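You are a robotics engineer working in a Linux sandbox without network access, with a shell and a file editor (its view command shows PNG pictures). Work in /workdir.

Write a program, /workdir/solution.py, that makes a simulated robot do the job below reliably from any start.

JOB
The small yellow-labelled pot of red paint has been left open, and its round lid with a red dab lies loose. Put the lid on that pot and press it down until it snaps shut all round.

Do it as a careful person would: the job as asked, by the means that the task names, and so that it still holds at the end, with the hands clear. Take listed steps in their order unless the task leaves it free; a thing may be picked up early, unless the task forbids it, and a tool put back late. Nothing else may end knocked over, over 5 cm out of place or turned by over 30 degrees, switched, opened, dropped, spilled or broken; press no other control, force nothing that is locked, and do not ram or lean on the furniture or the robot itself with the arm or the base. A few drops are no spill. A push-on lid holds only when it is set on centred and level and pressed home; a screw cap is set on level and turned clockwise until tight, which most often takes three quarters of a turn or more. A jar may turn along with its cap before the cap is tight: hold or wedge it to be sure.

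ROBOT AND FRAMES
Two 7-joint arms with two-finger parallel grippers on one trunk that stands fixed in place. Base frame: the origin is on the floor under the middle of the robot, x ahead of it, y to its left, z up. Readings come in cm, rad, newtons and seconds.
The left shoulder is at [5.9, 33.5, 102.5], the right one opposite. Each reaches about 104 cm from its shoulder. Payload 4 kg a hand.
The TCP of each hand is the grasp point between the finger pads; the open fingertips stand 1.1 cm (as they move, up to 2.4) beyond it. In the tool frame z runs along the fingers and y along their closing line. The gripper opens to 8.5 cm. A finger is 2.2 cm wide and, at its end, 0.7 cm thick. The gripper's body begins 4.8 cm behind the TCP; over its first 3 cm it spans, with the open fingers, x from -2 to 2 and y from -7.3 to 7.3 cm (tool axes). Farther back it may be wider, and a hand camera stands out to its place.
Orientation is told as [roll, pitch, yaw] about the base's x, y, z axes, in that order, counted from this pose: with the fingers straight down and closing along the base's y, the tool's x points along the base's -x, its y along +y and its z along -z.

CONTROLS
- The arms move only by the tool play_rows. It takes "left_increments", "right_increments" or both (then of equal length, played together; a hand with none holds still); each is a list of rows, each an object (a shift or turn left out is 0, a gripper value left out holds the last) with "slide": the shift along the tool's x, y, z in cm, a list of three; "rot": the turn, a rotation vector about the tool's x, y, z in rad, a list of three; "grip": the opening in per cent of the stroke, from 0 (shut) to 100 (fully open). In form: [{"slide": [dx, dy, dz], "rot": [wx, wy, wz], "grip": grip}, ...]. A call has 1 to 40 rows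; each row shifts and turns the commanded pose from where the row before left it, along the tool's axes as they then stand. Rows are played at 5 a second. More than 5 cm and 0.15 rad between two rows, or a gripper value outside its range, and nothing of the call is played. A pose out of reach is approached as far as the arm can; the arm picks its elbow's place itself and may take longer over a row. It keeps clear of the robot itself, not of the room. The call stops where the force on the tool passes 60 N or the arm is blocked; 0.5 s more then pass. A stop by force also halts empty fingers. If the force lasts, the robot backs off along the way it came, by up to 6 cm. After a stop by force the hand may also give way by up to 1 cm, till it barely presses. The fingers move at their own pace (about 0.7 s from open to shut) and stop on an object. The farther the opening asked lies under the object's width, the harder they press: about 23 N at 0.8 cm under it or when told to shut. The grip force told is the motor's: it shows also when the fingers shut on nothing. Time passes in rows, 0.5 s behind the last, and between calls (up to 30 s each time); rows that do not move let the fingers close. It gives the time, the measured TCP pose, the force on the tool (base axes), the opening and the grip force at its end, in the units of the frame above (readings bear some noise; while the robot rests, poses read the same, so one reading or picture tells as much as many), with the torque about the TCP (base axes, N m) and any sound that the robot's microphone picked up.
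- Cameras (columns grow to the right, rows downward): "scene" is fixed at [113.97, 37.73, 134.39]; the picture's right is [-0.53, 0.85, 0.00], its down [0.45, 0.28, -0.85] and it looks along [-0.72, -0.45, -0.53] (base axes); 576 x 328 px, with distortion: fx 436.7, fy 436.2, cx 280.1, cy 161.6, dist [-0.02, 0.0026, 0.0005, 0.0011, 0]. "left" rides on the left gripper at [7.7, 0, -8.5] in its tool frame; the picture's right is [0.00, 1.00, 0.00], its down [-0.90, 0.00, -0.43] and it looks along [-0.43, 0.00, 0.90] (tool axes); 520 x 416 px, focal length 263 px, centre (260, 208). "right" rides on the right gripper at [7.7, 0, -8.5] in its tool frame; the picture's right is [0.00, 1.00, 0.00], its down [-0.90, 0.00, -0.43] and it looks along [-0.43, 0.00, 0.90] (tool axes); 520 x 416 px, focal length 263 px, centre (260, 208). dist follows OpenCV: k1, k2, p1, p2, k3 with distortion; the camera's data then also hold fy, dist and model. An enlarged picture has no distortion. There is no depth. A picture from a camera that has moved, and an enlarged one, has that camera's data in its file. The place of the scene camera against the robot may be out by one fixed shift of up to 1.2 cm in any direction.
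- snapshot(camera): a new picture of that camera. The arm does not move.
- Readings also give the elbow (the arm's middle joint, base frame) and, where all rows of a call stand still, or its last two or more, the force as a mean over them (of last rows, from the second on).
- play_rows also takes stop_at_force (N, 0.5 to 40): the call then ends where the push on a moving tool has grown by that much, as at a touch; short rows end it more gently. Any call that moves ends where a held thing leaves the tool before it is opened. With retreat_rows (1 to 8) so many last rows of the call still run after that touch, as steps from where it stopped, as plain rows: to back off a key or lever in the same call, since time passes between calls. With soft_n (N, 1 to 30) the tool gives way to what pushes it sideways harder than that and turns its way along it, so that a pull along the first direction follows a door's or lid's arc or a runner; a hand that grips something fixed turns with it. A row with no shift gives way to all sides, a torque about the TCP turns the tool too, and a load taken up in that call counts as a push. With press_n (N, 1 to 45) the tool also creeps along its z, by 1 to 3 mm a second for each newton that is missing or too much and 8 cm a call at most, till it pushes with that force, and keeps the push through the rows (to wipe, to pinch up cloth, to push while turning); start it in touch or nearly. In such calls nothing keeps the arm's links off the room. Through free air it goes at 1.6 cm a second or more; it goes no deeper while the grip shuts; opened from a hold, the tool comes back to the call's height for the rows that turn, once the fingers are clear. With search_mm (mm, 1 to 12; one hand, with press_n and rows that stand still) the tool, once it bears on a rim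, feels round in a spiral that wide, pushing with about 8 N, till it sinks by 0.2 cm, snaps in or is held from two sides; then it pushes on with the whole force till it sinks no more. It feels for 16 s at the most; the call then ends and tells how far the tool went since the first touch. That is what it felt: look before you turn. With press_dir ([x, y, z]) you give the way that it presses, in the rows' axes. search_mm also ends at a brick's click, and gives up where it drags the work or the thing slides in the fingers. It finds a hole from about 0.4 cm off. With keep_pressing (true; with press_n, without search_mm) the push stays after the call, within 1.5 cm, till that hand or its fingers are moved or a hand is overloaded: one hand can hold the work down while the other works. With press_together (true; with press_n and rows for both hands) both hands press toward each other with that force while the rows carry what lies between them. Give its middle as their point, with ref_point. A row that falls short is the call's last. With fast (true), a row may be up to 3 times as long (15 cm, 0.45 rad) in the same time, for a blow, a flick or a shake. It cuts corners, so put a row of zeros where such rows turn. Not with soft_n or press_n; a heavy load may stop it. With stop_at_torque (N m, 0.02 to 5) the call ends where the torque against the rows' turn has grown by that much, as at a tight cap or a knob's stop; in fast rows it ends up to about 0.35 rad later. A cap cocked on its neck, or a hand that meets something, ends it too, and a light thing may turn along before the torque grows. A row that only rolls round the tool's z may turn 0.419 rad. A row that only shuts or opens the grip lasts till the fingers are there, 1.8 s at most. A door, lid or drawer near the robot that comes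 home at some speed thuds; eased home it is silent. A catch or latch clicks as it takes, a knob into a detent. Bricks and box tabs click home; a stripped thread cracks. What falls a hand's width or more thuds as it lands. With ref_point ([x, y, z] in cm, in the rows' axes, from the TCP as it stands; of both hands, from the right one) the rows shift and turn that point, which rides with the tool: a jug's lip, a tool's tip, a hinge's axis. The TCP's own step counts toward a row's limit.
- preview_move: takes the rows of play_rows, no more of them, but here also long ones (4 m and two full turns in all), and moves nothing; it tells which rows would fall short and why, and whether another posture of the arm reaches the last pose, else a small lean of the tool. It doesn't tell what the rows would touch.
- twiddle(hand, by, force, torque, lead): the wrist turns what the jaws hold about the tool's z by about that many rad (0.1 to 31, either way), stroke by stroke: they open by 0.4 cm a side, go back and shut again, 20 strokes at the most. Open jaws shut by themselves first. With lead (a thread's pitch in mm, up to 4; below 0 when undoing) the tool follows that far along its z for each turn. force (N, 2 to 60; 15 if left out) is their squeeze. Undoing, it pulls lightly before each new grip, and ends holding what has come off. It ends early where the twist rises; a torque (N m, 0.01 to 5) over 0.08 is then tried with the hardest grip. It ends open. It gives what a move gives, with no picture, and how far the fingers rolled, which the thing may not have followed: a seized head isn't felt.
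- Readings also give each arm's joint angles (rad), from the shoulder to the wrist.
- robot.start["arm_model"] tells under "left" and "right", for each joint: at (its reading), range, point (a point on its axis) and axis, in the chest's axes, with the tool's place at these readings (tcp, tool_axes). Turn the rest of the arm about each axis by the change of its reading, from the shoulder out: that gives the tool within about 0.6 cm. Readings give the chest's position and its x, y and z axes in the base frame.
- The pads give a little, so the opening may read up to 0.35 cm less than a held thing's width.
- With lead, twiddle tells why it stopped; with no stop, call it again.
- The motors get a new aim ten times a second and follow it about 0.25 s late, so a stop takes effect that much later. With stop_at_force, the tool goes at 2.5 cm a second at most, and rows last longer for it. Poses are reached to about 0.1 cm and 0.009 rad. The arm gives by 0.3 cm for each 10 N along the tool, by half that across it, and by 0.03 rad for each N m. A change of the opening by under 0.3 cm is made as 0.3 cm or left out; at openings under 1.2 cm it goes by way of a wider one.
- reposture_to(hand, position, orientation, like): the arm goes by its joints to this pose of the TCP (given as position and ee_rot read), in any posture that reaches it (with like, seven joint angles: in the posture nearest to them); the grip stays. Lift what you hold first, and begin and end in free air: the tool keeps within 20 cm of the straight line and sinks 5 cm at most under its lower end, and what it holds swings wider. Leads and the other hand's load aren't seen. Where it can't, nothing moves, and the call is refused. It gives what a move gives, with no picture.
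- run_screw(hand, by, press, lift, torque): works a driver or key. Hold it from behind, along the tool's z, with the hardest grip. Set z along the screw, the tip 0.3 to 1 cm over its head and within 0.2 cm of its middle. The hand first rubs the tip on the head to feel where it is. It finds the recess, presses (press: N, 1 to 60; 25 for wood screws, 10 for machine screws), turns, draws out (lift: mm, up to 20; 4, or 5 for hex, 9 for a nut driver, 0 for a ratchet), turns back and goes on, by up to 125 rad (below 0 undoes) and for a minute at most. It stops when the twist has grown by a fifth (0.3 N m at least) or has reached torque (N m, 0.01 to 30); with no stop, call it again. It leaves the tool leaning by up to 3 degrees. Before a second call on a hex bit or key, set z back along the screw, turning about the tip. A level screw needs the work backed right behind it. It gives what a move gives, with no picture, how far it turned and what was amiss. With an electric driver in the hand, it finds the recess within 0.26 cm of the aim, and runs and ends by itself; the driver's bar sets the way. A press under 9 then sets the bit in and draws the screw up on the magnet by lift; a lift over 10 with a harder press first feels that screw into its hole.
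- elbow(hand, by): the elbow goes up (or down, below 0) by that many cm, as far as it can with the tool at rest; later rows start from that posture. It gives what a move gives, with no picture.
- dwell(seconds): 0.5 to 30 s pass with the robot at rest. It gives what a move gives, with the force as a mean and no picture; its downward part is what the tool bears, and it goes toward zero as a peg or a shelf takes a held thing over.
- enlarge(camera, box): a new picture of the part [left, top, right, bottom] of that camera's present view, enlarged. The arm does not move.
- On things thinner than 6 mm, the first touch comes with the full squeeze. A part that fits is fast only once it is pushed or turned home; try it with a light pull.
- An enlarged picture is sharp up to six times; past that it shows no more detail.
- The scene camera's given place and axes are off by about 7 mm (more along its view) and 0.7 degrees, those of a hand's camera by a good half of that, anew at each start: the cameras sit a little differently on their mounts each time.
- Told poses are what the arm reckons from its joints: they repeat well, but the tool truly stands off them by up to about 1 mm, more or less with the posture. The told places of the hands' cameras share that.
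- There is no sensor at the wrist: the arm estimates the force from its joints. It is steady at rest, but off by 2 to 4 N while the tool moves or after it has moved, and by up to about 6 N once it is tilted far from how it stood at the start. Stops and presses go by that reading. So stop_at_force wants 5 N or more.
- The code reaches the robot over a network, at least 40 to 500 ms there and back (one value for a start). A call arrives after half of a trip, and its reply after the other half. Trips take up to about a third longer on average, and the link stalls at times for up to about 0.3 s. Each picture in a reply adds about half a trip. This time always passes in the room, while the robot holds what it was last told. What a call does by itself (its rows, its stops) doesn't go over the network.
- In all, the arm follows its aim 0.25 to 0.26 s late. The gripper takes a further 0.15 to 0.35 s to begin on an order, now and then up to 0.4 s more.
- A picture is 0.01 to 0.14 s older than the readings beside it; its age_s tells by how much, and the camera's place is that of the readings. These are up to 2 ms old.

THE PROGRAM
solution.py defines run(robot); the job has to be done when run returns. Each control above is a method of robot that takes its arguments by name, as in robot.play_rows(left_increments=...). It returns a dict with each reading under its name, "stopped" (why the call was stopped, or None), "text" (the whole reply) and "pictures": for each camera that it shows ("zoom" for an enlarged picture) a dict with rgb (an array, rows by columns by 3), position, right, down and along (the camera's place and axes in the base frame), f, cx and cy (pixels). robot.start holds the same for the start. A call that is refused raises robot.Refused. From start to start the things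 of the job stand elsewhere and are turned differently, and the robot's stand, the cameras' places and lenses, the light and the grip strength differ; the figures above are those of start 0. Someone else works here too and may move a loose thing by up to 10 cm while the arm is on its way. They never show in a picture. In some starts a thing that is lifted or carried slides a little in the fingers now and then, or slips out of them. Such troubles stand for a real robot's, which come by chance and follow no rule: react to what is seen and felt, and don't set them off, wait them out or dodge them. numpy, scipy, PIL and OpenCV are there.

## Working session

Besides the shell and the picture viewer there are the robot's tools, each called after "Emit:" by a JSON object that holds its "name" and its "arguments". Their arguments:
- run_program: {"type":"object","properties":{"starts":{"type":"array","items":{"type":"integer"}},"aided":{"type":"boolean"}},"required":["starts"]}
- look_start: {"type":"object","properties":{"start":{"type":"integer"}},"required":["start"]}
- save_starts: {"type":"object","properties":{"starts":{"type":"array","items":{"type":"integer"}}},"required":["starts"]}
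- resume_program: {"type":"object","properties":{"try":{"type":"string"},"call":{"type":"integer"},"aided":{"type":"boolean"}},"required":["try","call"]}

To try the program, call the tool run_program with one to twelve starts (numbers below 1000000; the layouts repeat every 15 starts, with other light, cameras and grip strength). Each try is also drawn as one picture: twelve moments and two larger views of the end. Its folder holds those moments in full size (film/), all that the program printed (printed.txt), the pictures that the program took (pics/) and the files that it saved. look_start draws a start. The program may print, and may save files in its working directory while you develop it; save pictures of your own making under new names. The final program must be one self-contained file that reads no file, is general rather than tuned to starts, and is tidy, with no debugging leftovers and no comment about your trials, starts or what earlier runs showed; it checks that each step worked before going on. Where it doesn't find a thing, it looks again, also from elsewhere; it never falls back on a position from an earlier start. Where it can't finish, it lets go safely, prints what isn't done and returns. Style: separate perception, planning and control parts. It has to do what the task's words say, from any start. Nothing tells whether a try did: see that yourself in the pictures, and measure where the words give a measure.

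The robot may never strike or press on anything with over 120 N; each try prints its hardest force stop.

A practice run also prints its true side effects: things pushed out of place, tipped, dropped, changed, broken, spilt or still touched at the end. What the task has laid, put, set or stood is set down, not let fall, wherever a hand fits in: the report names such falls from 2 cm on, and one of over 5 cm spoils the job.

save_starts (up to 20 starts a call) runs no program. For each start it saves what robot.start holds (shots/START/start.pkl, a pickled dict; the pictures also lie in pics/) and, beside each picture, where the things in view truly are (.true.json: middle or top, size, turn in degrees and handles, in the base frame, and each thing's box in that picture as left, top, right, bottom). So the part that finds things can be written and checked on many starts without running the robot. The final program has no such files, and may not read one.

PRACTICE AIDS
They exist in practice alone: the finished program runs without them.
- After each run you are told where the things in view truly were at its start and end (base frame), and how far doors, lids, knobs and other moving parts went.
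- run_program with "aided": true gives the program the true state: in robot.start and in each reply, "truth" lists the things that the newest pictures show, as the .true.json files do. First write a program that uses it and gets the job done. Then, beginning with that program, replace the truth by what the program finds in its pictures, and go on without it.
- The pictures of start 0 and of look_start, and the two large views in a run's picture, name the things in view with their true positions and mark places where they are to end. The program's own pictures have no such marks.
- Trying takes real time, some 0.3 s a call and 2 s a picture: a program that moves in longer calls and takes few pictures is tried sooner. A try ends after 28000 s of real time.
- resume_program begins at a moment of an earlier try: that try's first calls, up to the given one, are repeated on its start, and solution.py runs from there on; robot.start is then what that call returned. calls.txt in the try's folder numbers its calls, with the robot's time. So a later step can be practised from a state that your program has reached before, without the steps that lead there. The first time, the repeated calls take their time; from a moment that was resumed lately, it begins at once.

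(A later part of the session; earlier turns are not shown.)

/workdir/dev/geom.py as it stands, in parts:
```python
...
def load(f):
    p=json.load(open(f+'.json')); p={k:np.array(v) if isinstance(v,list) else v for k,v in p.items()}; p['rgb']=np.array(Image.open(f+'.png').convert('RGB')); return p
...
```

```bash
cd /workdir; mkdir -p src; cat > src/a_head.py <<'EOF'
"""Put the loose lid on the open pot of red paint and press it until it snaps shut.

Lengths are in cm, angles in rad and forces in N, in the robot's base frame unless said otherwise.
"""
from dataclasses import dataclass

import cv2
import numpy as np
from scipy.ndimage import gaussian_filter1d, maximum_filter
from scipy.optimize import least_squares
from scipy.spatial.transform import Rotation

UP = np.array([0.0, 0.0, 1.0])

# The lid and the pot. A ring is a circular edge: its radius and its height over the top face.
LID_RADIUS, LID_HEIGHT = 3.5, 0.8
POT_RADIUS, POT_HEIGHT = 3.6, 5.8
LID_RINGS = ((3.5, -0.16), (3.35, 0.0), (2.95, 0.0), (2.75, -0.3))
POT_RINGS = ((3.6, -0.15), (3.29, -0.08))
WORK_HEIGHT = 79.0  # the search for both spans some 10 cm above and below this

# The hand.
OPEN_GAP = 8.5
PAD_HALF_WIDTH = 1.1
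TIP_OPEN, TIP_ON_LID, TIP_SHUT = 1.1, 1.6, 2.4  # how far the fingertips stand beyond the TCP


def unit(vector):
    return np.asarray(vector, float) / np.linalg.norm(vector)


def flat(vector):
    """The horizontal part of a vector."""
    return np.asarray(vector, float) * [1.0, 1.0, 0.0]


def turn(rotation_vector):
    return Rotation.from_rotvec(rotation_vector).as_matrix()


def turn_from_up(normal):
    """The smallest rotation that takes the vertical to this direction."""
    axis = np.cross(UP, normal)
    size = np.linalg.norm(axis)
    return np.eye(3) if size < 1e-9 else turn(axis / size * np.arctan2(size, normal[2]))


@dataclass
class Pose:
    """Where a tool is: its TCP, and its x, y and z axes as columns."""
    position: np.ndarray
    axes: np.ndarray

    def shifted(self, shift):
        return Pose(self.position + shift, self.axes)


@dataclass
class Disc:
    """The top face of the lid or of the pot's rim, and how much of its edges a picture bore out."""
    centre: np.ndarray
    normal: np.ndarray
    support: float = 0.0

    @property
    def tilt(self):
        return float(np.arccos(np.clip(self.normal[2], -1.0, 1.0)))

    def points(self, x, y, height=0.0):
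        local = np.stack(np.broadcast_arrays(x, y, height), axis=-1)
        return self.centre + local @ turn_from_up(self.normal).T

    def polar(self, radii, angles, height=0.0):
        """Points on circles round the middle, as angles by radii by 3."""
        return self.points(np.outer(np.cos(angles), radii), np.outer(np.sin(angles), radii), height)


def level_disc(centre):
    return Disc(np.asarray(centre, float), UP)


EOF
cat > src/b_perc.py <<'EOF'
# ---------------------------------------------------------------------------------------------
# Perception
# ---------------------------------------------------------------------------------------------

ANGLES = np.linspace(0.0, 2 * np.pi, 120, endpoint=False)


class View:
    """A picture and its camera. `mount` corrects the told pose: a shift and a turn in its axes."""

    def __init__(self, picture, mount=np.zeros(6)):
        self.rgb = np.asarray(picture["rgb"], np.float32)
        told = np.stack([picture["right"], picture["down"], picture["along"]], axis=1)
        told = Rotation.from_matrix(told).as_matrix()
        self.position = np.asarray(picture["position"], float) + told @ mount[:3]
        self.axes = told @ turn(mount[3:])
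        self.focal = np.array([picture["f"], picture.get("fy", picture["f"])])
        self.middle = np.array([picture["cx"], picture["cy"]]) - 0.5
        self.radial = np.asarray(picture.get("dist", [0.0, 0.0]), float)[:2]
        self.size = np.array(self.rgb.shape[1::-1])

    def project(self, points):
        local = (points - self.position) @ self.axes
        ideal = np.clip(local[..., :2] / np.maximum(local[..., 2:], 1e-3), -1.5, 1.5)
        square = (ideal ** 2).sum(axis=-1, keepdims=True)
        return self.middle + self.focal * ideal * (1 + square * (self.radial[0] + square * self.radial[1]))

    def shows(self, points):
        pixels = self.project(points)
        return ((pixels >= 0) & (pixels <= self.size - 1)).all(axis=-1)

    def colours(self, points, blur=0.0):
        """The colours at a two-dimensional array of points."""
        image = cv2.GaussianBlur(self.rgb, (0, 0), blur) if blur > 0.4 else self.rgb
        return cv2.remap(image, self.project(points).astype(np.float32), None, cv2.INTER_LINEAR,
                         borderMode=cv2.BORDER_REPLICATE)

    def pixels_per_cm(self, point):
        return self.focal[0] / max((point - self.position) @ self.axes[:, 2], 1.0)

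    def onto(self, points, centre, normal):
        """Where the lines of sight through these points meet a plane."""
        sight = points - self.position
        return self.position + sight * (((centre - self.position) @ normal) / (sight @ normal))[..., None]


def redness(colours):
    """About 0.6 on red paint; at or under 0 on grey, yellow and wood."""
    red, green, blue = np.moveaxis(colours, -1, 0)
    return (red - green - np.abs(green - blue)) / (red + 20.0)


def saturation(colours):
    return np.ptp(colours, axis=-1) / (colours.max(axis=-1) + 20.0)


def finger_outline(gap):
    """Points on the outline of the open pads as the hand camera sees it, with directions that
    lead off the pads there (tool axes)."""
    points, outward = [], []
    for side in (-1.0, 1.0):
        face = side * gap / 2
        for thickness in np.linspace(0.12, 0.5, 6):
            points.append([PAD_HALF_WIDTH - 0.11, face + side * thickness, TIP_OPEN - 0.19])
            outward.append([0.78, 0.0, 0.63])
        for across in np.linspace(-0.45, 0.45, 8):
            points.append([across, face, TIP_OPEN])
            outward.append([0.0, -side, 0.0])
        for back in np.linspace(0.8, 2.8, 10):
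            points.append([-PAD_HALF_WIDTH, face, TIP_OPEN - back])
            outward.append([0.0, -side, 0.0])
    return np.array(points), np.array(outward)


def calibrate_mount(picture, tool, gap):
    """How a hand camera sits off its told pose, from where it sees its own open fingers.

    Returns the correction for View, or None where the fingers do not stand out.
    """
    local, outward = finger_outline(gap)
    points, outward = tool.position + local @ tool.axes.T, outward @ tool.axes.T
    small = dict(picture, rgb=np.zeros((2, 2, 3)))
    prior = np.array([1.2, 1.2, 1.2, 1000.0, 1000.0, 70.0])

    def darkness_steps(mount, span):
        view = View(picture, mount)
        offsets = np.linspace(-span, span, int(span * 200) + 1)
        grey = view.colours(points[:, None] + outward[:, None] * offsets[:, None]).mean(axis=-1)
        return offsets, gaussian_filter1d(np.log(grey + 20.0), 2.0, axis=1, order=1)

    def offsets_from(edges, mount):
        view = View(small, mount)
        sight = view.axes @ np.c_[(edges - view.middle) / view.focal, np.ones(len(edges))].T
        across = np.cross(sight.T, np.cross(outward, sight.T))
        return ((view.position - points) * across).sum(axis=1) / (outward * across).sum(axis=1)

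    mount = np.zeros(6)
    for span in (1.0, 0.5, 0.2, 0.1):
        offsets, steps = darkness_steps(mount, span)
        edges = View(small, mount).project(points + outward * offsets[steps.argmax(axis=1), None])
        mount = least_squares(lambda m: np.r_[50 * offsets_from(edges, m), prior * m], mount,
                              loss="soft_l1", f_scale=0.5).x
    on_edge = (np.abs(offsets_from(edges, mount)) < 0.03) & (steps.max(axis=1) > 0.02)
    return mount if on_edge.mean() > 0.75 and np.linalg.norm(mount[:3]) < 2.0 else None


def ring_peaks(view, rings, plane, half_width, resolution, scales, count):
    """Discs near a plane whose rings run along edges in the picture, the best first.

    The picture is redrawn square to the plane; a scale is a disc's apparent size there, and so
    tells how much nearer to the camera it lies.
    """
    ticks = np.arange(-half_width, half_width, 1.0 / resolution)
    grid = plane.points(*np.meshgrid(ticks, ticks))
    patch = view.colours(grid, blur=0.5 * view.pixels_per_cm(plane.centre) / resolution)
    gx = cv2.Sobel(patch, -1, 1, 0, scale=1 / 8)
    gy = cv2.Sobel(patch, -1, 0, 1, scale=1 / 8)
    weight = view.shows(grid) / ((gx ** 2 + gy ** 2).sum(axis=-1) + 80.0)
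    straight = ((gx ** 2 - gy ** 2).sum(axis=-1) * weight).astype(np.float32)
    slanted = ((2 * gx * gy).sum(axis=-1) * weight).astype(np.float32)

    eye = (view.position - plane.centre) @ turn_from_up(plane.normal)
    scores = []
    for scale in scales:
        reach = int(scale * (rings[0][0] + 0.4) * resolution) + 3
        x, y = np.meshgrid(*[np.arange(-reach, reach + 1) / resolution] * 2)
        kernel = np.zeros(x.shape, complex)
        for radius, height in rings:
            rise = scale * height / eye[2]
            offset = (x + rise * eye[0]) + 1j * (y + rise * eye[1])
            band = np.exp(-0.5 * ((np.abs(offset) - scale * radius * (1 + rise)) * resolution / 0.7) ** 2)
            kernel += band * np.exp(2j * np.angle(offset)) / (band.sum() * len(rings))
        scores.append(cv2.filter2D(straight, -1, kernel.real, borderType=cv2.BORDER_CONSTANT)
                      + cv2.filter2D(slanted, -1, kernel.imag, borderType=cv2.BORDER_CONSTANT))
    best, scale_index = np.max(scores, axis=0), np.argmax(scores, axis=0)
    rows, columns = np.nonzero((best == maximum_filter(best, int(2 * resolution))) & (best > 0.15))
    order = np.argsort(-best[rows, columns])[:count]
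    return [Disc(view.position + (grid[r, c] - view.position) / scales[scale_index[r, c]], plane.normal, best[r, c])
            for r, c in zip(rows[order], columns[order])]


def ring_edges(view, disc, ring, span, paint_inside):
    """The edge nearest to a ring at each angle, and its strength (1 is clear)."""
    radius, height = ring
    step = 0.33 / view.pixels_per_cm(disc.centre)
    count = int(span / step) + 8
    offsets = np.arange(-count, count + 1) * step
    points = disc.polar(radius + offsets, ANGLES, height)
    colours = view.colours(points)
    if paint_inside:
        slope = -150.0 * gaussian_filter1d(np.clip(redness(colours), 0.0, 0.5), 2.5, axis=1, order=1)
    else:
        colours = gaussian_filter1d(colours, 0.6, axis=0, mode="wrap")
        slope = np.linalg.norm(gaussian_filter1d(colours, 2.5, axis=1, order=1), axis=-1)
    peaks = (slope == maximum_filter(slope, (1, 3))) & (np.abs(offsets) <= span + step)
    chosen = (peaks * slope * np.exp(-0.5 * (offsets / span) ** 2)).argmax(axis=1)
    index = np.arange(len(ANGLES)), chosen
    return points[index], np.clip(slope[index] / 2.0, 0.0, 1.0) * peaks[index] * view.shows(points[index])


def fit_disc(view, rings, guess, spans, may_tilt=False):
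    """Moves a disc until its rings lie on the picture's edges."""
    def disc_of(x):
        return Disc(x[:3], unit([*x[3:], 1.0]) if may_tilt else guess.normal)

    def misses(x):
        disc = disc_of(x)
        result = []
        for (radius, height), (points, _) in zip(rings, edges):
            middle = disc.centre + height * disc.normal
            result.append(np.linalg.norm(view.onto(points, middle, disc.normal) - middle, axis=1) - radius)
        return np.array(result)

    x = np.r_[guess.centre, guess.normal[:2] / guess.normal[2]] if may_tilt else guess.centre
    pixel = 1.0 / view.pixels_per_cm(guess.centre)
    for span in spans:
        edges = [ring_edges(view, disc_of(x), ring, max(span, 1.2 * pixel), ring is POT_RINGS[1]) for ring in rings]
        strength = np.array([s for _, s in edges])
        start = x
        x = least_squares(lambda v: np.r_[(misses(v) * strength).ravel(), 0.01 * (v - start)], x,
                          loss="soft_l1", f_scale=max(0.15 * span, 0.3 * pixel)).x
    disc = disc_of(x)
    disc.support = float((strength * (np.abs(misses(x)) < max(0.025, 0.7 * pixel))).mean())
    return disc


def looks_like_lid(view, disc):
    """A red dab on bare metal."""
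    face = view.colours(disc.polar(np.linspace(0.2, 2.5, 14), ANGLES, -0.3))
    flange = view.colours(disc.polar(np.linspace(3.05, 3.3, 3), ANGLES))
    dab = redness(face) > 0.12
    return (0.08 < dab.mean() < 0.85 and (dab | (saturation(face) < 0.35)).mean() > 0.85
            and ((saturation(flange) < 0.35) & (redness(flange) < 0.15)).mean() > 0.8)


def looks_like_open_pot(view, disc):
    """Red (or glare) up to a metal rim, over a yellow label wherever the wall is in sight."""
    mouth = view.colours(disc.polar(np.linspace(0.3, 3.0, 14), ANGLES))
    paint = redness(mouth) > 0.25
    if paint[:, -3:].mean() < 0.6 or (paint | (mouth[..., 0] > 200)).mean() < 0.9:
        return False
    if (redness(view.colours(disc.polar([3.5], ANGLES))) > 0.3).mean() > 0.3:
        return False
    eye = view.position - disc.centre
    if np.arctan2(np.hypot(*eye[:2]), eye[2]) < 0.45:
        return True
    facing = np.arctan2(eye[1], eye[0]) + np.linspace(-0.8, 0.8, 24)
    wall = view.colours(disc.polar(np.full(6, POT_RADIUS - 0.1), facing, -np.linspace(1.5, 4.5, 6)))
    return ((redness(wall) < 0.15) & (wall[..., 1] > 1.3 * wall[..., 2])).mean() > 0.25


def spot(view, rings, looks_right, around, half_width):
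    """The level disc of this kind that a wide picture shows best near a place, or None."""
    peaks = ring_peaks(view, rings, level_disc(around), half_width, 7.0, np.geomspace(0.74, 1.4, 24), 12)
    for peak in peaks:
        disc = fit_disc(view, rings, peak, (0.3, 0.15))
        if disc.support > 0.4 and looks_right(view, disc):
            return disc
    return None


def spot_lid(view, around, half_width):
    return spot(view, (LID_RINGS[0], LID_RINGS[2]), looks_like_lid, around, half_width)


def spot_pot(view, around, half_width):
    return spot(view, POT_RINGS, looks_like_open_pot, around, half_width)


def measure_pot(view, guess):
    """The pot's rim, from an enlarged picture of it, or None."""
    for peak in ring_peaks(view, POT_RINGS, guess, 7.0, 16.0, np.geomspace(0.86, 1.16, 21), 2):
        disc = fit_disc(view, POT_RINGS, peak, (0.25, 0.12, 0.06, 0.05))
        if disc.support > 0.5 and looks_like_open_pot(view, disc):
            return disc
    return None


def measure_lid(view, guess):
    """The lid and its tilt, from an enlarged picture of it, or None."""
    leanings = [guess.normal] + [unit([0.2 * np.cos(a), 0.2 * np.sin(a), 1.0]) for a in ANGLES[::20]]
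    best = None
    for normal in leanings:
        for peak in ring_peaks(view, LID_RINGS, Disc(guess.centre, normal), 6.5, 20.0,
                               np.geomspace(0.88, 1.14, 21), 1):
            disc = fit_disc(view, LID_RINGS, peak, (0.12, 0.08, 0.07, 0.05, 0.04), may_tilt=True)
            if looks_like_lid(view, disc) and (best is None or disc.support > best.support):
                best = disc
        if best is not None and best.support > 0.55 and best.tilt < 0.06:
            break
    return best if best is not None and best.support > 0.3 else None


EOF
cat > dev/evalp.py <<'EOF'
import pickle,glob,time,sys
exec(open('src/a_head.py').read()+open('src/b_perc.py').read())
np.set_printoptions(precision=2,suppress=True,floatmode='fixed',sign=' ')
LID,POT='red paint pot lid','red paint pot'
E={}
for f in sorted(glob.glob('runs/006_start*/data.pkl'),key=lambda s:int(s.split('start')[1].split('/')[0])):
    D={d['tag']:d for d in pickle.load(open(f,'rb'))}
    if 'fingers' not in D: continue
    d=D['fingers']; m=calibrate_mount(d['pic'],Pose(d['p'],d['R']),d['gap'])
    o=f[14:16]+' '
    for tag,name,fn in (('survey',LID,spot_lid),('survey',POT,spot_pot),('lid',LID,measure_lid),('lid_low',LID,measure_lid),('held2',LID,measure_lid),('pot',POT,measure_pot),('set',LID,measure_lid)):
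        d=D[tag]; t=d['truth'][name]; c=np.array(t['centre'])+[0,0,0.4 if name==LID else 2.9]; v=View(d['pic'],m)
        t0=time.time()
        r=fn(v,np.array([78,0,79.]),40) if tag=='survey' else fn(v,level_disc(c+[0.5,-0.5,0.5]))
        E.setdefault('time '+tag,[]).append(time.time()-t0)
        if r is None: o+='%s NONE | '%tag; continue
        e=r.centre-c
        if tag!='survey' and name==LID: e=r.centre-0.4*r.normal-t['centre']
        E.setdefault(tag+name[13:],[]).append(e)
        if tag!='lid_low': o+='%s s%.2f'%(e,r.support)+(' %.0f/%d'%(np.degrees(r.tilt),t['tilt']) if fn is measure_lid else '')+'|'
        if tag=='held2': eh=e
        if tag=='pot': E.setdefault('rel',[]).append(e-eh)
    print(o)
for k,v in E.items(): print(k,np.mean(v,0),np.std(v,0))
EOF
python3 dev/evalp.py
```

```text
0/ [ 0.06  0.03  0.35] s0.88|[-0.49  0.09  1.39] s0.91|[ 0.13  0.10  0.34] s0.98 0/0|[ 0.17  0.02  0.18] s0.90 1/1|[-0.05 -0.01  0.72] s0.93|[ 0.17  0.06  0.30] s0.97 0/0|Traceback (most recent call last):
  File "/workdir/dev/evalp.py", line 12, in <module>
    d=D[tag]; t=d['truth'][name]; c=np.array(t['centre'])+[0,0,0.4 if name==LID else 2.9]; v=View(d['pic'],m)
                                                                                             ~~~~^^^^^^^^^^^^
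  File "<string>", line 96, in __init__
TypeError: 'NoneType' object is not subscriptable
```

```bash
cd /workdir; python3 - <<'EOF'
s=open('src/b_perc.py').read()
a=s.index('def calibrate_mount'); b=s.index('def ring_peaks')
s=s[:a]+'''def calibrate_mount(view, tool, gap):
    """How a hand camera sits off its told pose, from where it sees its own open fingers.

    Returns the correction for a View, or None where the fingers do not stand out.
    """
    local, outward = finger_outline(gap)
    points, outward = tool.position + local @ tool.axes.T, outward @ tool.axes.T

    def shade(where):
        return np.log(view.colours(where).mean(axis=-1) + 20.0)

    def as_seen(where, mount):
        """Where the uncorrected view shows these points if the camera has that correction."""
        return view.position + ((where - view.position) @ view.axes - mount[:3]) @ turn(mount[3:]) @ view.axes.T

    def misses(mount):
        return ((as_seen(points, mount) - edges) * across).sum(axis=1)

    shifts = np.stack(np.meshgrid(*[np.arange(-1.4, 1.41, 0.1)] * 3), axis=-1).reshape(-1, 3)
    shifted = points - (shifts @ view.axes.T)[:, None]
    contrast = np.clip(shade(shifted + 0.08 * outward) - shade(shifted - 0.08 * outward), -0.6, 0.6)
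    mount = np.r_[shifts[contrast.mean(axis=1).argmax()], np.zeros(3)]
    prior = np.array([0.02, 0.02, 0.02, 20.0, 20.0, 1.4])
    for span in (0.25, 0.15, 0.08):
        offsets = np.arange(-span, span, 0.005)
        lines = as_seen(points, mount)[:, None] + outward[:, None] * offsets[:, None]
        steps = gaussian_filter1d(shade(lines), 4.0, axis=1, order=1)
        edges = lines[np.arange(len(lines)), steps.argmax(axis=1)]
        sight = edges - view.position
        across = np.cross(sight, np.cross(outward, sight))
        across /= np.linalg.norm(across, axis=1, keepdims=True)
        mount = least_squares(lambda m: np.r_[misses(m), prior * m], mount, loss="soft_l1", f_scale=0.01).x
    on_edge = (np.abs(misses(mount)) < 0.03) & (steps.max(axis=1) > 0.015)
    return mount if on_edge.mean() > 0.75 else None


'''+s[b:]
open('src/b_perc.py','w').write(s)
EOF
sed -i "s/m=calibrate_mount(d\['pic'\]/m=calibrate_mount(View(d['pic'])/" dev/evalp.py; python3 dev/evalp.py
```

```text
0/ [ 0.06  0.02  0.37] s0.88|[-0.49  0.08  1.41] s0.90|[ 0.13  0.10  0.36] s0.98 0/0|[ 0.17  0.02  0.20] s0.90 1/1|[-0.04 -0.01  0.74] s0.93|[ 0.17  0.06  0.32] s0.97 0/0|
2/ [ 0.01  0.07  0.36] s0.89|[-0.45  0.45  1.13] s0.87|[ 0.09  0.12  0.24] s0.98 0/0|[ 0.04  0.12  0.06] s0.85 1/1|[-0.12  0.02  0.63] s0.97|[ 0.08  0.09  0.15] s0.96 6/6|
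3/ [-0.07 -0.12  0.11] s0.89|[-0.75 -0.02  1.07] s0.82|[ 0.03  0.00  0.27] s0.99 0/0|[ 0.04 -0.01  0.18] s0.88 1/1|[-0.21 -0.06  0.61] s0.97|[ 0.08 -0.01  0.19] s0.95 6/7|
4/ [-0.13 -0.07  0.01] s0.83|[-0.87  0.05  0.93] s0.85|[-0.04 -0.03  0.18] s1.00 0/0|[-0.01  0.04  0.04] s0.93 2/2|[-0.23 -0.09  0.52] s0.98|[ 0.03 -0.07  0.17] s0.95 0/0|
5/ [-0.07  0.15  0.31] s0.90|[-0.62  0.36  1.22] s0.90|[ 0.05  0.07  0.32] s0.99 1/0|[ 0.03  0.04  0.18] s0.89 1/1|[-0.17 -0.06  0.72] s0.95|[ 0.10 -0.00  0.29] s0.96 0/0|
6/ [-0.23  0.00  0.17] s0.89|[-0.48  0.19  1.09] s0.83|[-0.05  0.01  0.22] s1.00 0/0|[-0.29 -0.33  0.39] s0.93 0/0|[-0.29 -0.06  0.96] s0.97|[-0.20 -0.32  0.38] s0.95 0/0|
7/ [-0.03  0.03  0.20] s0.90|[-0.89  0.27  1.32] s0.89|[ 0.05  0.03  0.25] s0.98 0/0|[ 0.02 -0.00  0.11] s0.93 1/1|[-0.15 -0.07  0.66] s0.96|[ 0.04  0.03  0.15] s0.98 7/8|
8/ [-0.14 -0.19  0.23] s0.88|[-0.91  0.21  1.27] s0.83|[ 0.03 -0.04  0.28] s1.00 0/0|[ 0.00  0.03  0.14] s0.94 1/1|[-0.25 -0.05  0.63] s0.94|[-0.04 -0.01  0.24] s0.96 0/0|
9/ [ 0.01  0.01  0.14] s0.88|[-0.61  0.37  1.44] s0.90|[ 0.08  0.06  0.28] s0.98 0/0|[ 0.07  0.09  0.17] s0.91 2/3|[-0.12  0.02  0.69] s0.95|[ 0.10  0.07  0.20] s0.95 5/5|
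10 [ 0.04 -0.20  0.35] s0.88|[-0.83 -0.03  1.52] s0.90|[ 0.08 -0.03  0.31] s1.00 0/0|[ 0.06 -0.02  0.16] s0.95 0/1|[-0.24 -0.11  0.75] s0.96|[ 0.06  0.03  0.21] s0.99 5/6|
11 [ 0.01 -0.28  0.36] s0.87|[-0.55  0.19  1.27] s0.85|[ 0.09 -0.05  0.26] s1.00 0/0|[ 0.05  0.00  0.14] s0.94 3/3|[-0.20 -0.09  0.73] s0.97|[ 0.08 -0.04  0.19] s0.99 7/8|
time survey 0.54720384424383 0.029754673780516806
survey lid [-0.05 -0.05  0.24] [ 0.08  0.12  0.12]
survey [-0.68  0.19  1.24] [ 0.17  0.15  0.17]
time lid 0.23301776972683994 0.012947186413851768
lid lid [ 0.05  0.02  0.27] [ 0.05  0.06  0.05]
time lid_low 0.2307551990855824 0.013289411646183963
lid_low lid [ 0.05  0.02  0.17] [ 0.04  0.04  0.04]
time held2 0.22966959259726785 0.015503274573831053
held2 lid [ 0.02 -0.00  0.16] [ 0.11  0.11  0.09]
time pot 0.14173845811323685 0.008782235041566484
pot [-0.18 -0.05  0.70] [ 0.07  0.04  0.11]
rel [-0.20 -0.05  0.53] [ 0.07  0.11  0.05]
time set 0.9666812419891357 0.6683334956199937
set lid [ 0.05 -0.02  0.23] [ 0.09  0.11  0.07]
```

```bash
cd /workdir; cat > dev/bias.py <<'EOF'
import pickle,glob,time,sys
exec(open('src/a_head.py').read()+open('src/b_perc.py').read())
np.set_printoptions(precision=3,suppress=True)
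LID,POT='red paint pot lid','red paint pot'
A=[];B=[];RR={LID:[],POT:[]}
for f in sorted(glob.glob('runs/006_start*/data.pkl')):
    D={d['tag']:d for d in pickle.load(open(f,'rb'))}
    if 'fingers' not in D: continue
    d=D['fingers']; m=calibrate_mount(View(d['pic']),Pose(d['p'],d['R']),d['gap'])
    for tag,name,fn in (('lid',LID,measure_lid),('lid_low',LID,measure_lid),('held2',LID,measure_lid),('pot',POT,measure_pot)):
        if 'start6' in f and tag in('held2','pot'): continue
        d=D[tag]; t=d['truth'][name]; c=np.array(t['centre'])+[0,0,0.4 if name==LID else 2.9]; v=View(d['pic'],m)
        r=fn(v,level_disc(c)); s=r.centre-v.position
        A.append(np.c_[s*(name==LID),s*(name==POT),d['R']]); B.append(c-r.centre)
        rings=LID_RINGS if name==LID else POT_RINGS; o=[]
        for ring in rings:
            P,w=ring_edges(v,r,ring,0.06,ring is POT_RINGS[1]); mid=r.centre+ring[1]*r.normal
            o.append(np.median((np.linalg.norm(v.onto(P,mid,r.normal)-mid,axis=1)-ring[0])[w>0.5]))
        RR[name].append(o)
A=np.vstack(A);B=np.concatenate(B); x=np.linalg.lstsq(A,B,rcond=None)[0]
print('scale lid,pot; tool offset',x,'res',np.std((B-A@x).reshape(-1,3),0))
for k,v in RR.items(): print(k,np.nanmean(v,0),np.nanstd(v,0))
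EOF
python3 dev/bias.py
cat > dev/tip.py <<'EOF'
import glob,json
exec(open('src/a_head.py').read()+open('src/b_perc.py').read())
from PIL import Image
def load(f):
    p=json.load(open(f+'.json')); p={k:np.array(v) if isinstance(v,list) else v for k,v in p.items()}; p['rgb']=np.array(Image.open(f+'.png').convert('RGB')); return p
fs=sorted(glob.glob('runs/005_start0/pics/*zoom.png'))
R0=np.diag([-1.,1,-1]); h=np.arctan2(26.3,70.6)
R=turn([0,0,h])@turn([0,-0.45,0])@R0@turn([0,0,np.pi])
for f,g in zip(fs,(8.51,8.12,7.72,7.0,5.12)):
    v=View(load(f[:-4])); m=calibrate_mount(v,Pose(np.array([70.5,-7.2,90.]),R),g)
    print(g,None if m is None else (R.T@v.axes@m[:3]).round(2))
EOF
python3 dev/tip.py
```

```text
scale lid,pot; tool offset [ 0.012  0.047 -0.026 -0.001  0.007] res [0.045 0.043 0.055]
red paint pot lid [-0.002  0.    -0.     0.007] [0.003 0.    0.001 0.   ]
red paint pot [-0.002  0.001] [0.003 0.002]
8.51 [-0.33  0.06  0.18]
8.12 [-0.32  0.06  0.01]
7.72 [-0.32  0.06 -0.14]
7.0 [-0.33  0.05 -0.34]
5.12 [-0.32  0.06 -0.82]
```

```bash
cd /workdir; python3 - <<'EOF'
s=open('src/a_head.py').read()
s=s.replace("LID_RINGS = ((3.5, -0.16), (3.35, 0.0), (2.95, 0.0), (2.75, -0.3))","LID_RINGS = ((3.54, -0.16), (3.39, 0.0), (2.985, 0.0), (2.79, -0.3))")
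s=s.replace("POT_RINGS = ((3.6, -0.15), (3.29, -0.08))","POT_RINGS = ((3.77, -0.15), (3.445, -0.08))")
s=s.replace("1.1, 1.6, 2.4","1.1, 1.62, 2.4")
open('src/a_head.py','w').write(s)
s=open('src/b_perc.py').read()
s=s.replace("disc.polar(np.linspace(0.3, 3.0, 14), ANGLES)","disc.polar(np.linspace(0.3, 3.15, 14), ANGLES)").replace("disc.polar([3.5], ANGLES)","disc.polar([3.65], ANGLES)").replace("np.full(6, POT_RADIUS - 0.1)","np.full(6, POT_RADIUS)")
s=s.replace('''    def pixels_per_cm(self''','''    def shade(self, points):
        """The logarithm of the brightness at a two-dimensional array of points."""
        return np.log(self.colours(points).mean(axis=-1) + 20.0)

    def pixels_per_cm(self''')
s=s.replace('''    def shade(where):
        return np.log(view.colours(where).mean(axis=-1) + 20.0)

''','').replace("shade(shifted + 0.08 * outward) - shade(shifted","view.shade(shifted + 0.08 * outward) - view.shade(shifted").replace("gaussian_filter1d(shade(lines)","gaussian_filter1d(view.shade(lines)")
s+='''def behind(view, points, centre, normal, radius):
    """Whether the lines of sight through these points pass through a disc."""
    return np.linalg.norm(view.onto(points, centre, normal) - centre, axis=-1) < radius


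def measure_rim_under(view, lid, pot):
    """The rim, from as much of its dark outer edge as shows beside the lid, or None."""
    (radius, height), (lid_radius, lid_height) = POT_RINGS[0], LID_RINGS[0]
    spokes = level_disc(np.zeros(3)).polar([1.0], ANGLES)[:, 0]
    centre = pot.centre
    for span, step in ((1.0, 0.05), (0.08, 0.01)):
        centres = level_disc(centre).points(*np.meshgrid(*[np.arange(-span, span + 1e-6, step)] * 2)).reshape(-1, 3)
        edge = (centres + height * UP)[:, None] + radius * spokes
        contrast = np.clip(view.shade(edge + 0.04 * spokes) - view.shade(edge - 0.04 * spokes), -0.6, 0.6)
        contrast[behind(view, edge, lid.centre + lid_height * lid.normal, lid.normal, lid_radius + 0.04)] = 0.0
        scores = contrast.mean(axis=1)
        centre = centres[scores.argmax()]
    return Disc(centre, UP, scores.max()) if scores.max() > 0.12 else None


def paint_shows_beside(view, lid, pot):
    """Whether paint is in sight round the lid where this pot would show none."""
    points = pot.polar(np.linspace(4.0, 7.5, 15), ANGLES)
    free = view.shows(points) & ~behind(view, points, lid.centre, lid.normal, LID_RADIUS + 0.2)
    for depth in np.linspace(0.0, POT_HEIGHT, 5):
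        free &= ~behind(view, points, pot.centre - depth * UP, UP, POT_RADIUS + 0.35)
    return (free & (redness(view.colours(points)) > 0.3)).mean() > 0.01


'''
open('src/b_perc.py','w').write(s)
EOF
cat > dev/evalr.py <<'EOF'
import pickle,glob,time,sys
exec(open('src/a_head.py').read()+open('src/b_perc.py').read())
np.set_printoptions(precision=2,suppress=True,floatmode='fixed',sign=' ')
LID,POT='red paint pot lid','red paint pot'
for f in sorted(glob.glob('runs/006_start*/data.pkl'),key=lambda s:int(s.split('start')[1].split('/')[0])):
    D={d['tag']:d for d in pickle.load(open(f,'rb'))}
    if 'fingers' not in D or 'start6' in f: continue
    d=D['fingers']; m=calibrate_mount(View(d['pic']),Pose(d['p'],d['R']),d['gap'])
    o=f[14:16]+' '
    for tag in ('set','shut'):
        d=D[tag]; v=View(d['pic'],m); l=np.array(d['truth'][LID]['centre']); p=np.array(d['truth'][POT]['centre'])
        lid=measure_lid(v,level_disc(l+[0,0,.4])); pot=measure_rim_under(v,lid,level_disc(p+[.3,.3,2.9]))
        o+='%s meas %s true %s s%.2f dz %.2f/%.1f| '%(tag,(lid.centre-.4*lid.normal-pot.centre)[:2],(l-p)[:2],pot.support,lid.centre[2]-82.9,l[2]+.4-82.9) if pot else 'NONE|'
    d=D['hover_wide']; v=View(d['pic'],m); lid=measure_lid(v,level_disc(np.array(d['truth'][LID]['centre'])+[0,0,.4]))
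    print(o,paint_shows_beside(v,lid,level_disc(np.array(d['truth'][POT]['centre'])+[0,0,2.9])))
print('scene')
for i in range(15):
    d=pickle.load(open(f'shots/{i}/start.pkl','rb')); v=View(d['pictures']['scene'])
    t0=time.time(); l=spot_lid(v,np.array([80,0,79.]),40); p=spot_pot(v,np.array([80,0,79.]),40)
    print(i,l and l.centre,p and p.centre,round(time.time()-t0,1))
EOF
python3 dev/evalr.py
```

```text
0/ set meas [ 0.26  0.14] true [ 0.20  0.10] s0.34 dz 0.63/0.5| shut meas [ 0.30  0.15] true [ 0.20  0.10] s0.33 dz 0.46/0.3|  False
2/ set meas [-0.08  0.35] true [-0.10  0.40] s0.22 dz 0.56/0.6| shut meas [ 0.01  0.30] true [ 0.00  0.40] s0.24 dz 0.52/0.5|  False
3/ set meas [ 0.43  0.21] true [ 0.40  0.20] s0.30 dz 0.60/0.6| shut meas [ 0.54  0.34] true [ 0.50  0.40] s0.30 dz 0.57/0.5|  False
4/ set meas [ 0.01  0.02] true [ 0.00  0.10] s0.35 dz 0.47/0.5| shut meas [ 0.00 -0.01] true [ 0.00  0.00] s0.41 dz 0.36/0.4|  False
5/ set meas [-0.14  0.19] true [-0.20  0.20] s0.32 dz 0.60/0.5| shut meas [ 0.01  0.27] true [-0.10  0.30] s0.33 dz 0.43/0.3|  False
7/ set meas [-0.55 -0.09] true [-0.50 -0.10] s0.23 dz 0.55/0.6| shut meas [-0.52 -0.10] true [-0.60 -0.10] s0.19 dz 0.50/0.5|  False
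8/ set meas [ 0.05 -0.01] true [ 0.10  0.00] s0.47 dz 0.53/0.5| shut meas [ 0.07  0.02] true [ 0.10  0.00] s0.45 dz 0.52/0.5|  False
9/ set meas [ 0.33  0.11] true [ 0.30  0.10] s0.31 dz 0.61/0.6| shut meas [ 0.54  0.14] true [ 0.40  0.00] s0.28 dz 0.67/0.5|  False
10 set meas [-0.35 -0.06] true [-0.40 -0.10] s0.32 dz 0.61/0.6| shut meas [ 0.03 -0.01] true [ 0.00  0.00] s0.51 dz 0.46/0.4|  False
11 set meas [-0.07  0.48] true [-0.10  0.50] s0.28 dz 0.58/0.6| shut meas [-0.05  0.55] true [ 0.00  0.60] s0.31 dz 0.51/0.5|  False
scene
0 [ 74.55   8.55  78.75] [76.87 -7.56 82.43] 1.1
1 [ 79.10   3.45  76.26] [ 87.04 -16.39  82.47] 1.0
2 [ 72.34   8.02  78.69] [ 72.42 -16.19  81.60] 1.1
3 [ 78.66   7.26  77.17] [85.54 -8.55 83.33] 1.0
4 None [86.19 -9.51 82.50] 1.1
5 None [ 75.25 -15.02  82.12] 1.1
6 [ 81.66  11.23  75.77] [ 74.29 -12.69  81.20] 1.1
7 [ 70.96   1.42  77.02] [ 82.45 -13.39  83.12] 1.1
8 [ 81.19   1.05  75.46] [ 85.17 -16.17  82.06] 1.1
9 [ 71.08   9.34  77.39] [ 75.88 -12.68  83.21] 1.1
10 [ 81.32  11.46  76.29] [84.83 -8.50 82.10] 1.1
11 [ 82.68   7.59  76.35] [ 82.39 -15.37  82.34] 1.1
12 [ 72.58   6.62  76.36] [ 73.67 -15.26  82.43] 1.1
13 [ 75.20  11.16  79.62] [84.13 -8.29 82.52] 1.1
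14 [ 71.53   5.58  76.83] [ 72.30 -14.36  83.62] 1.1
```

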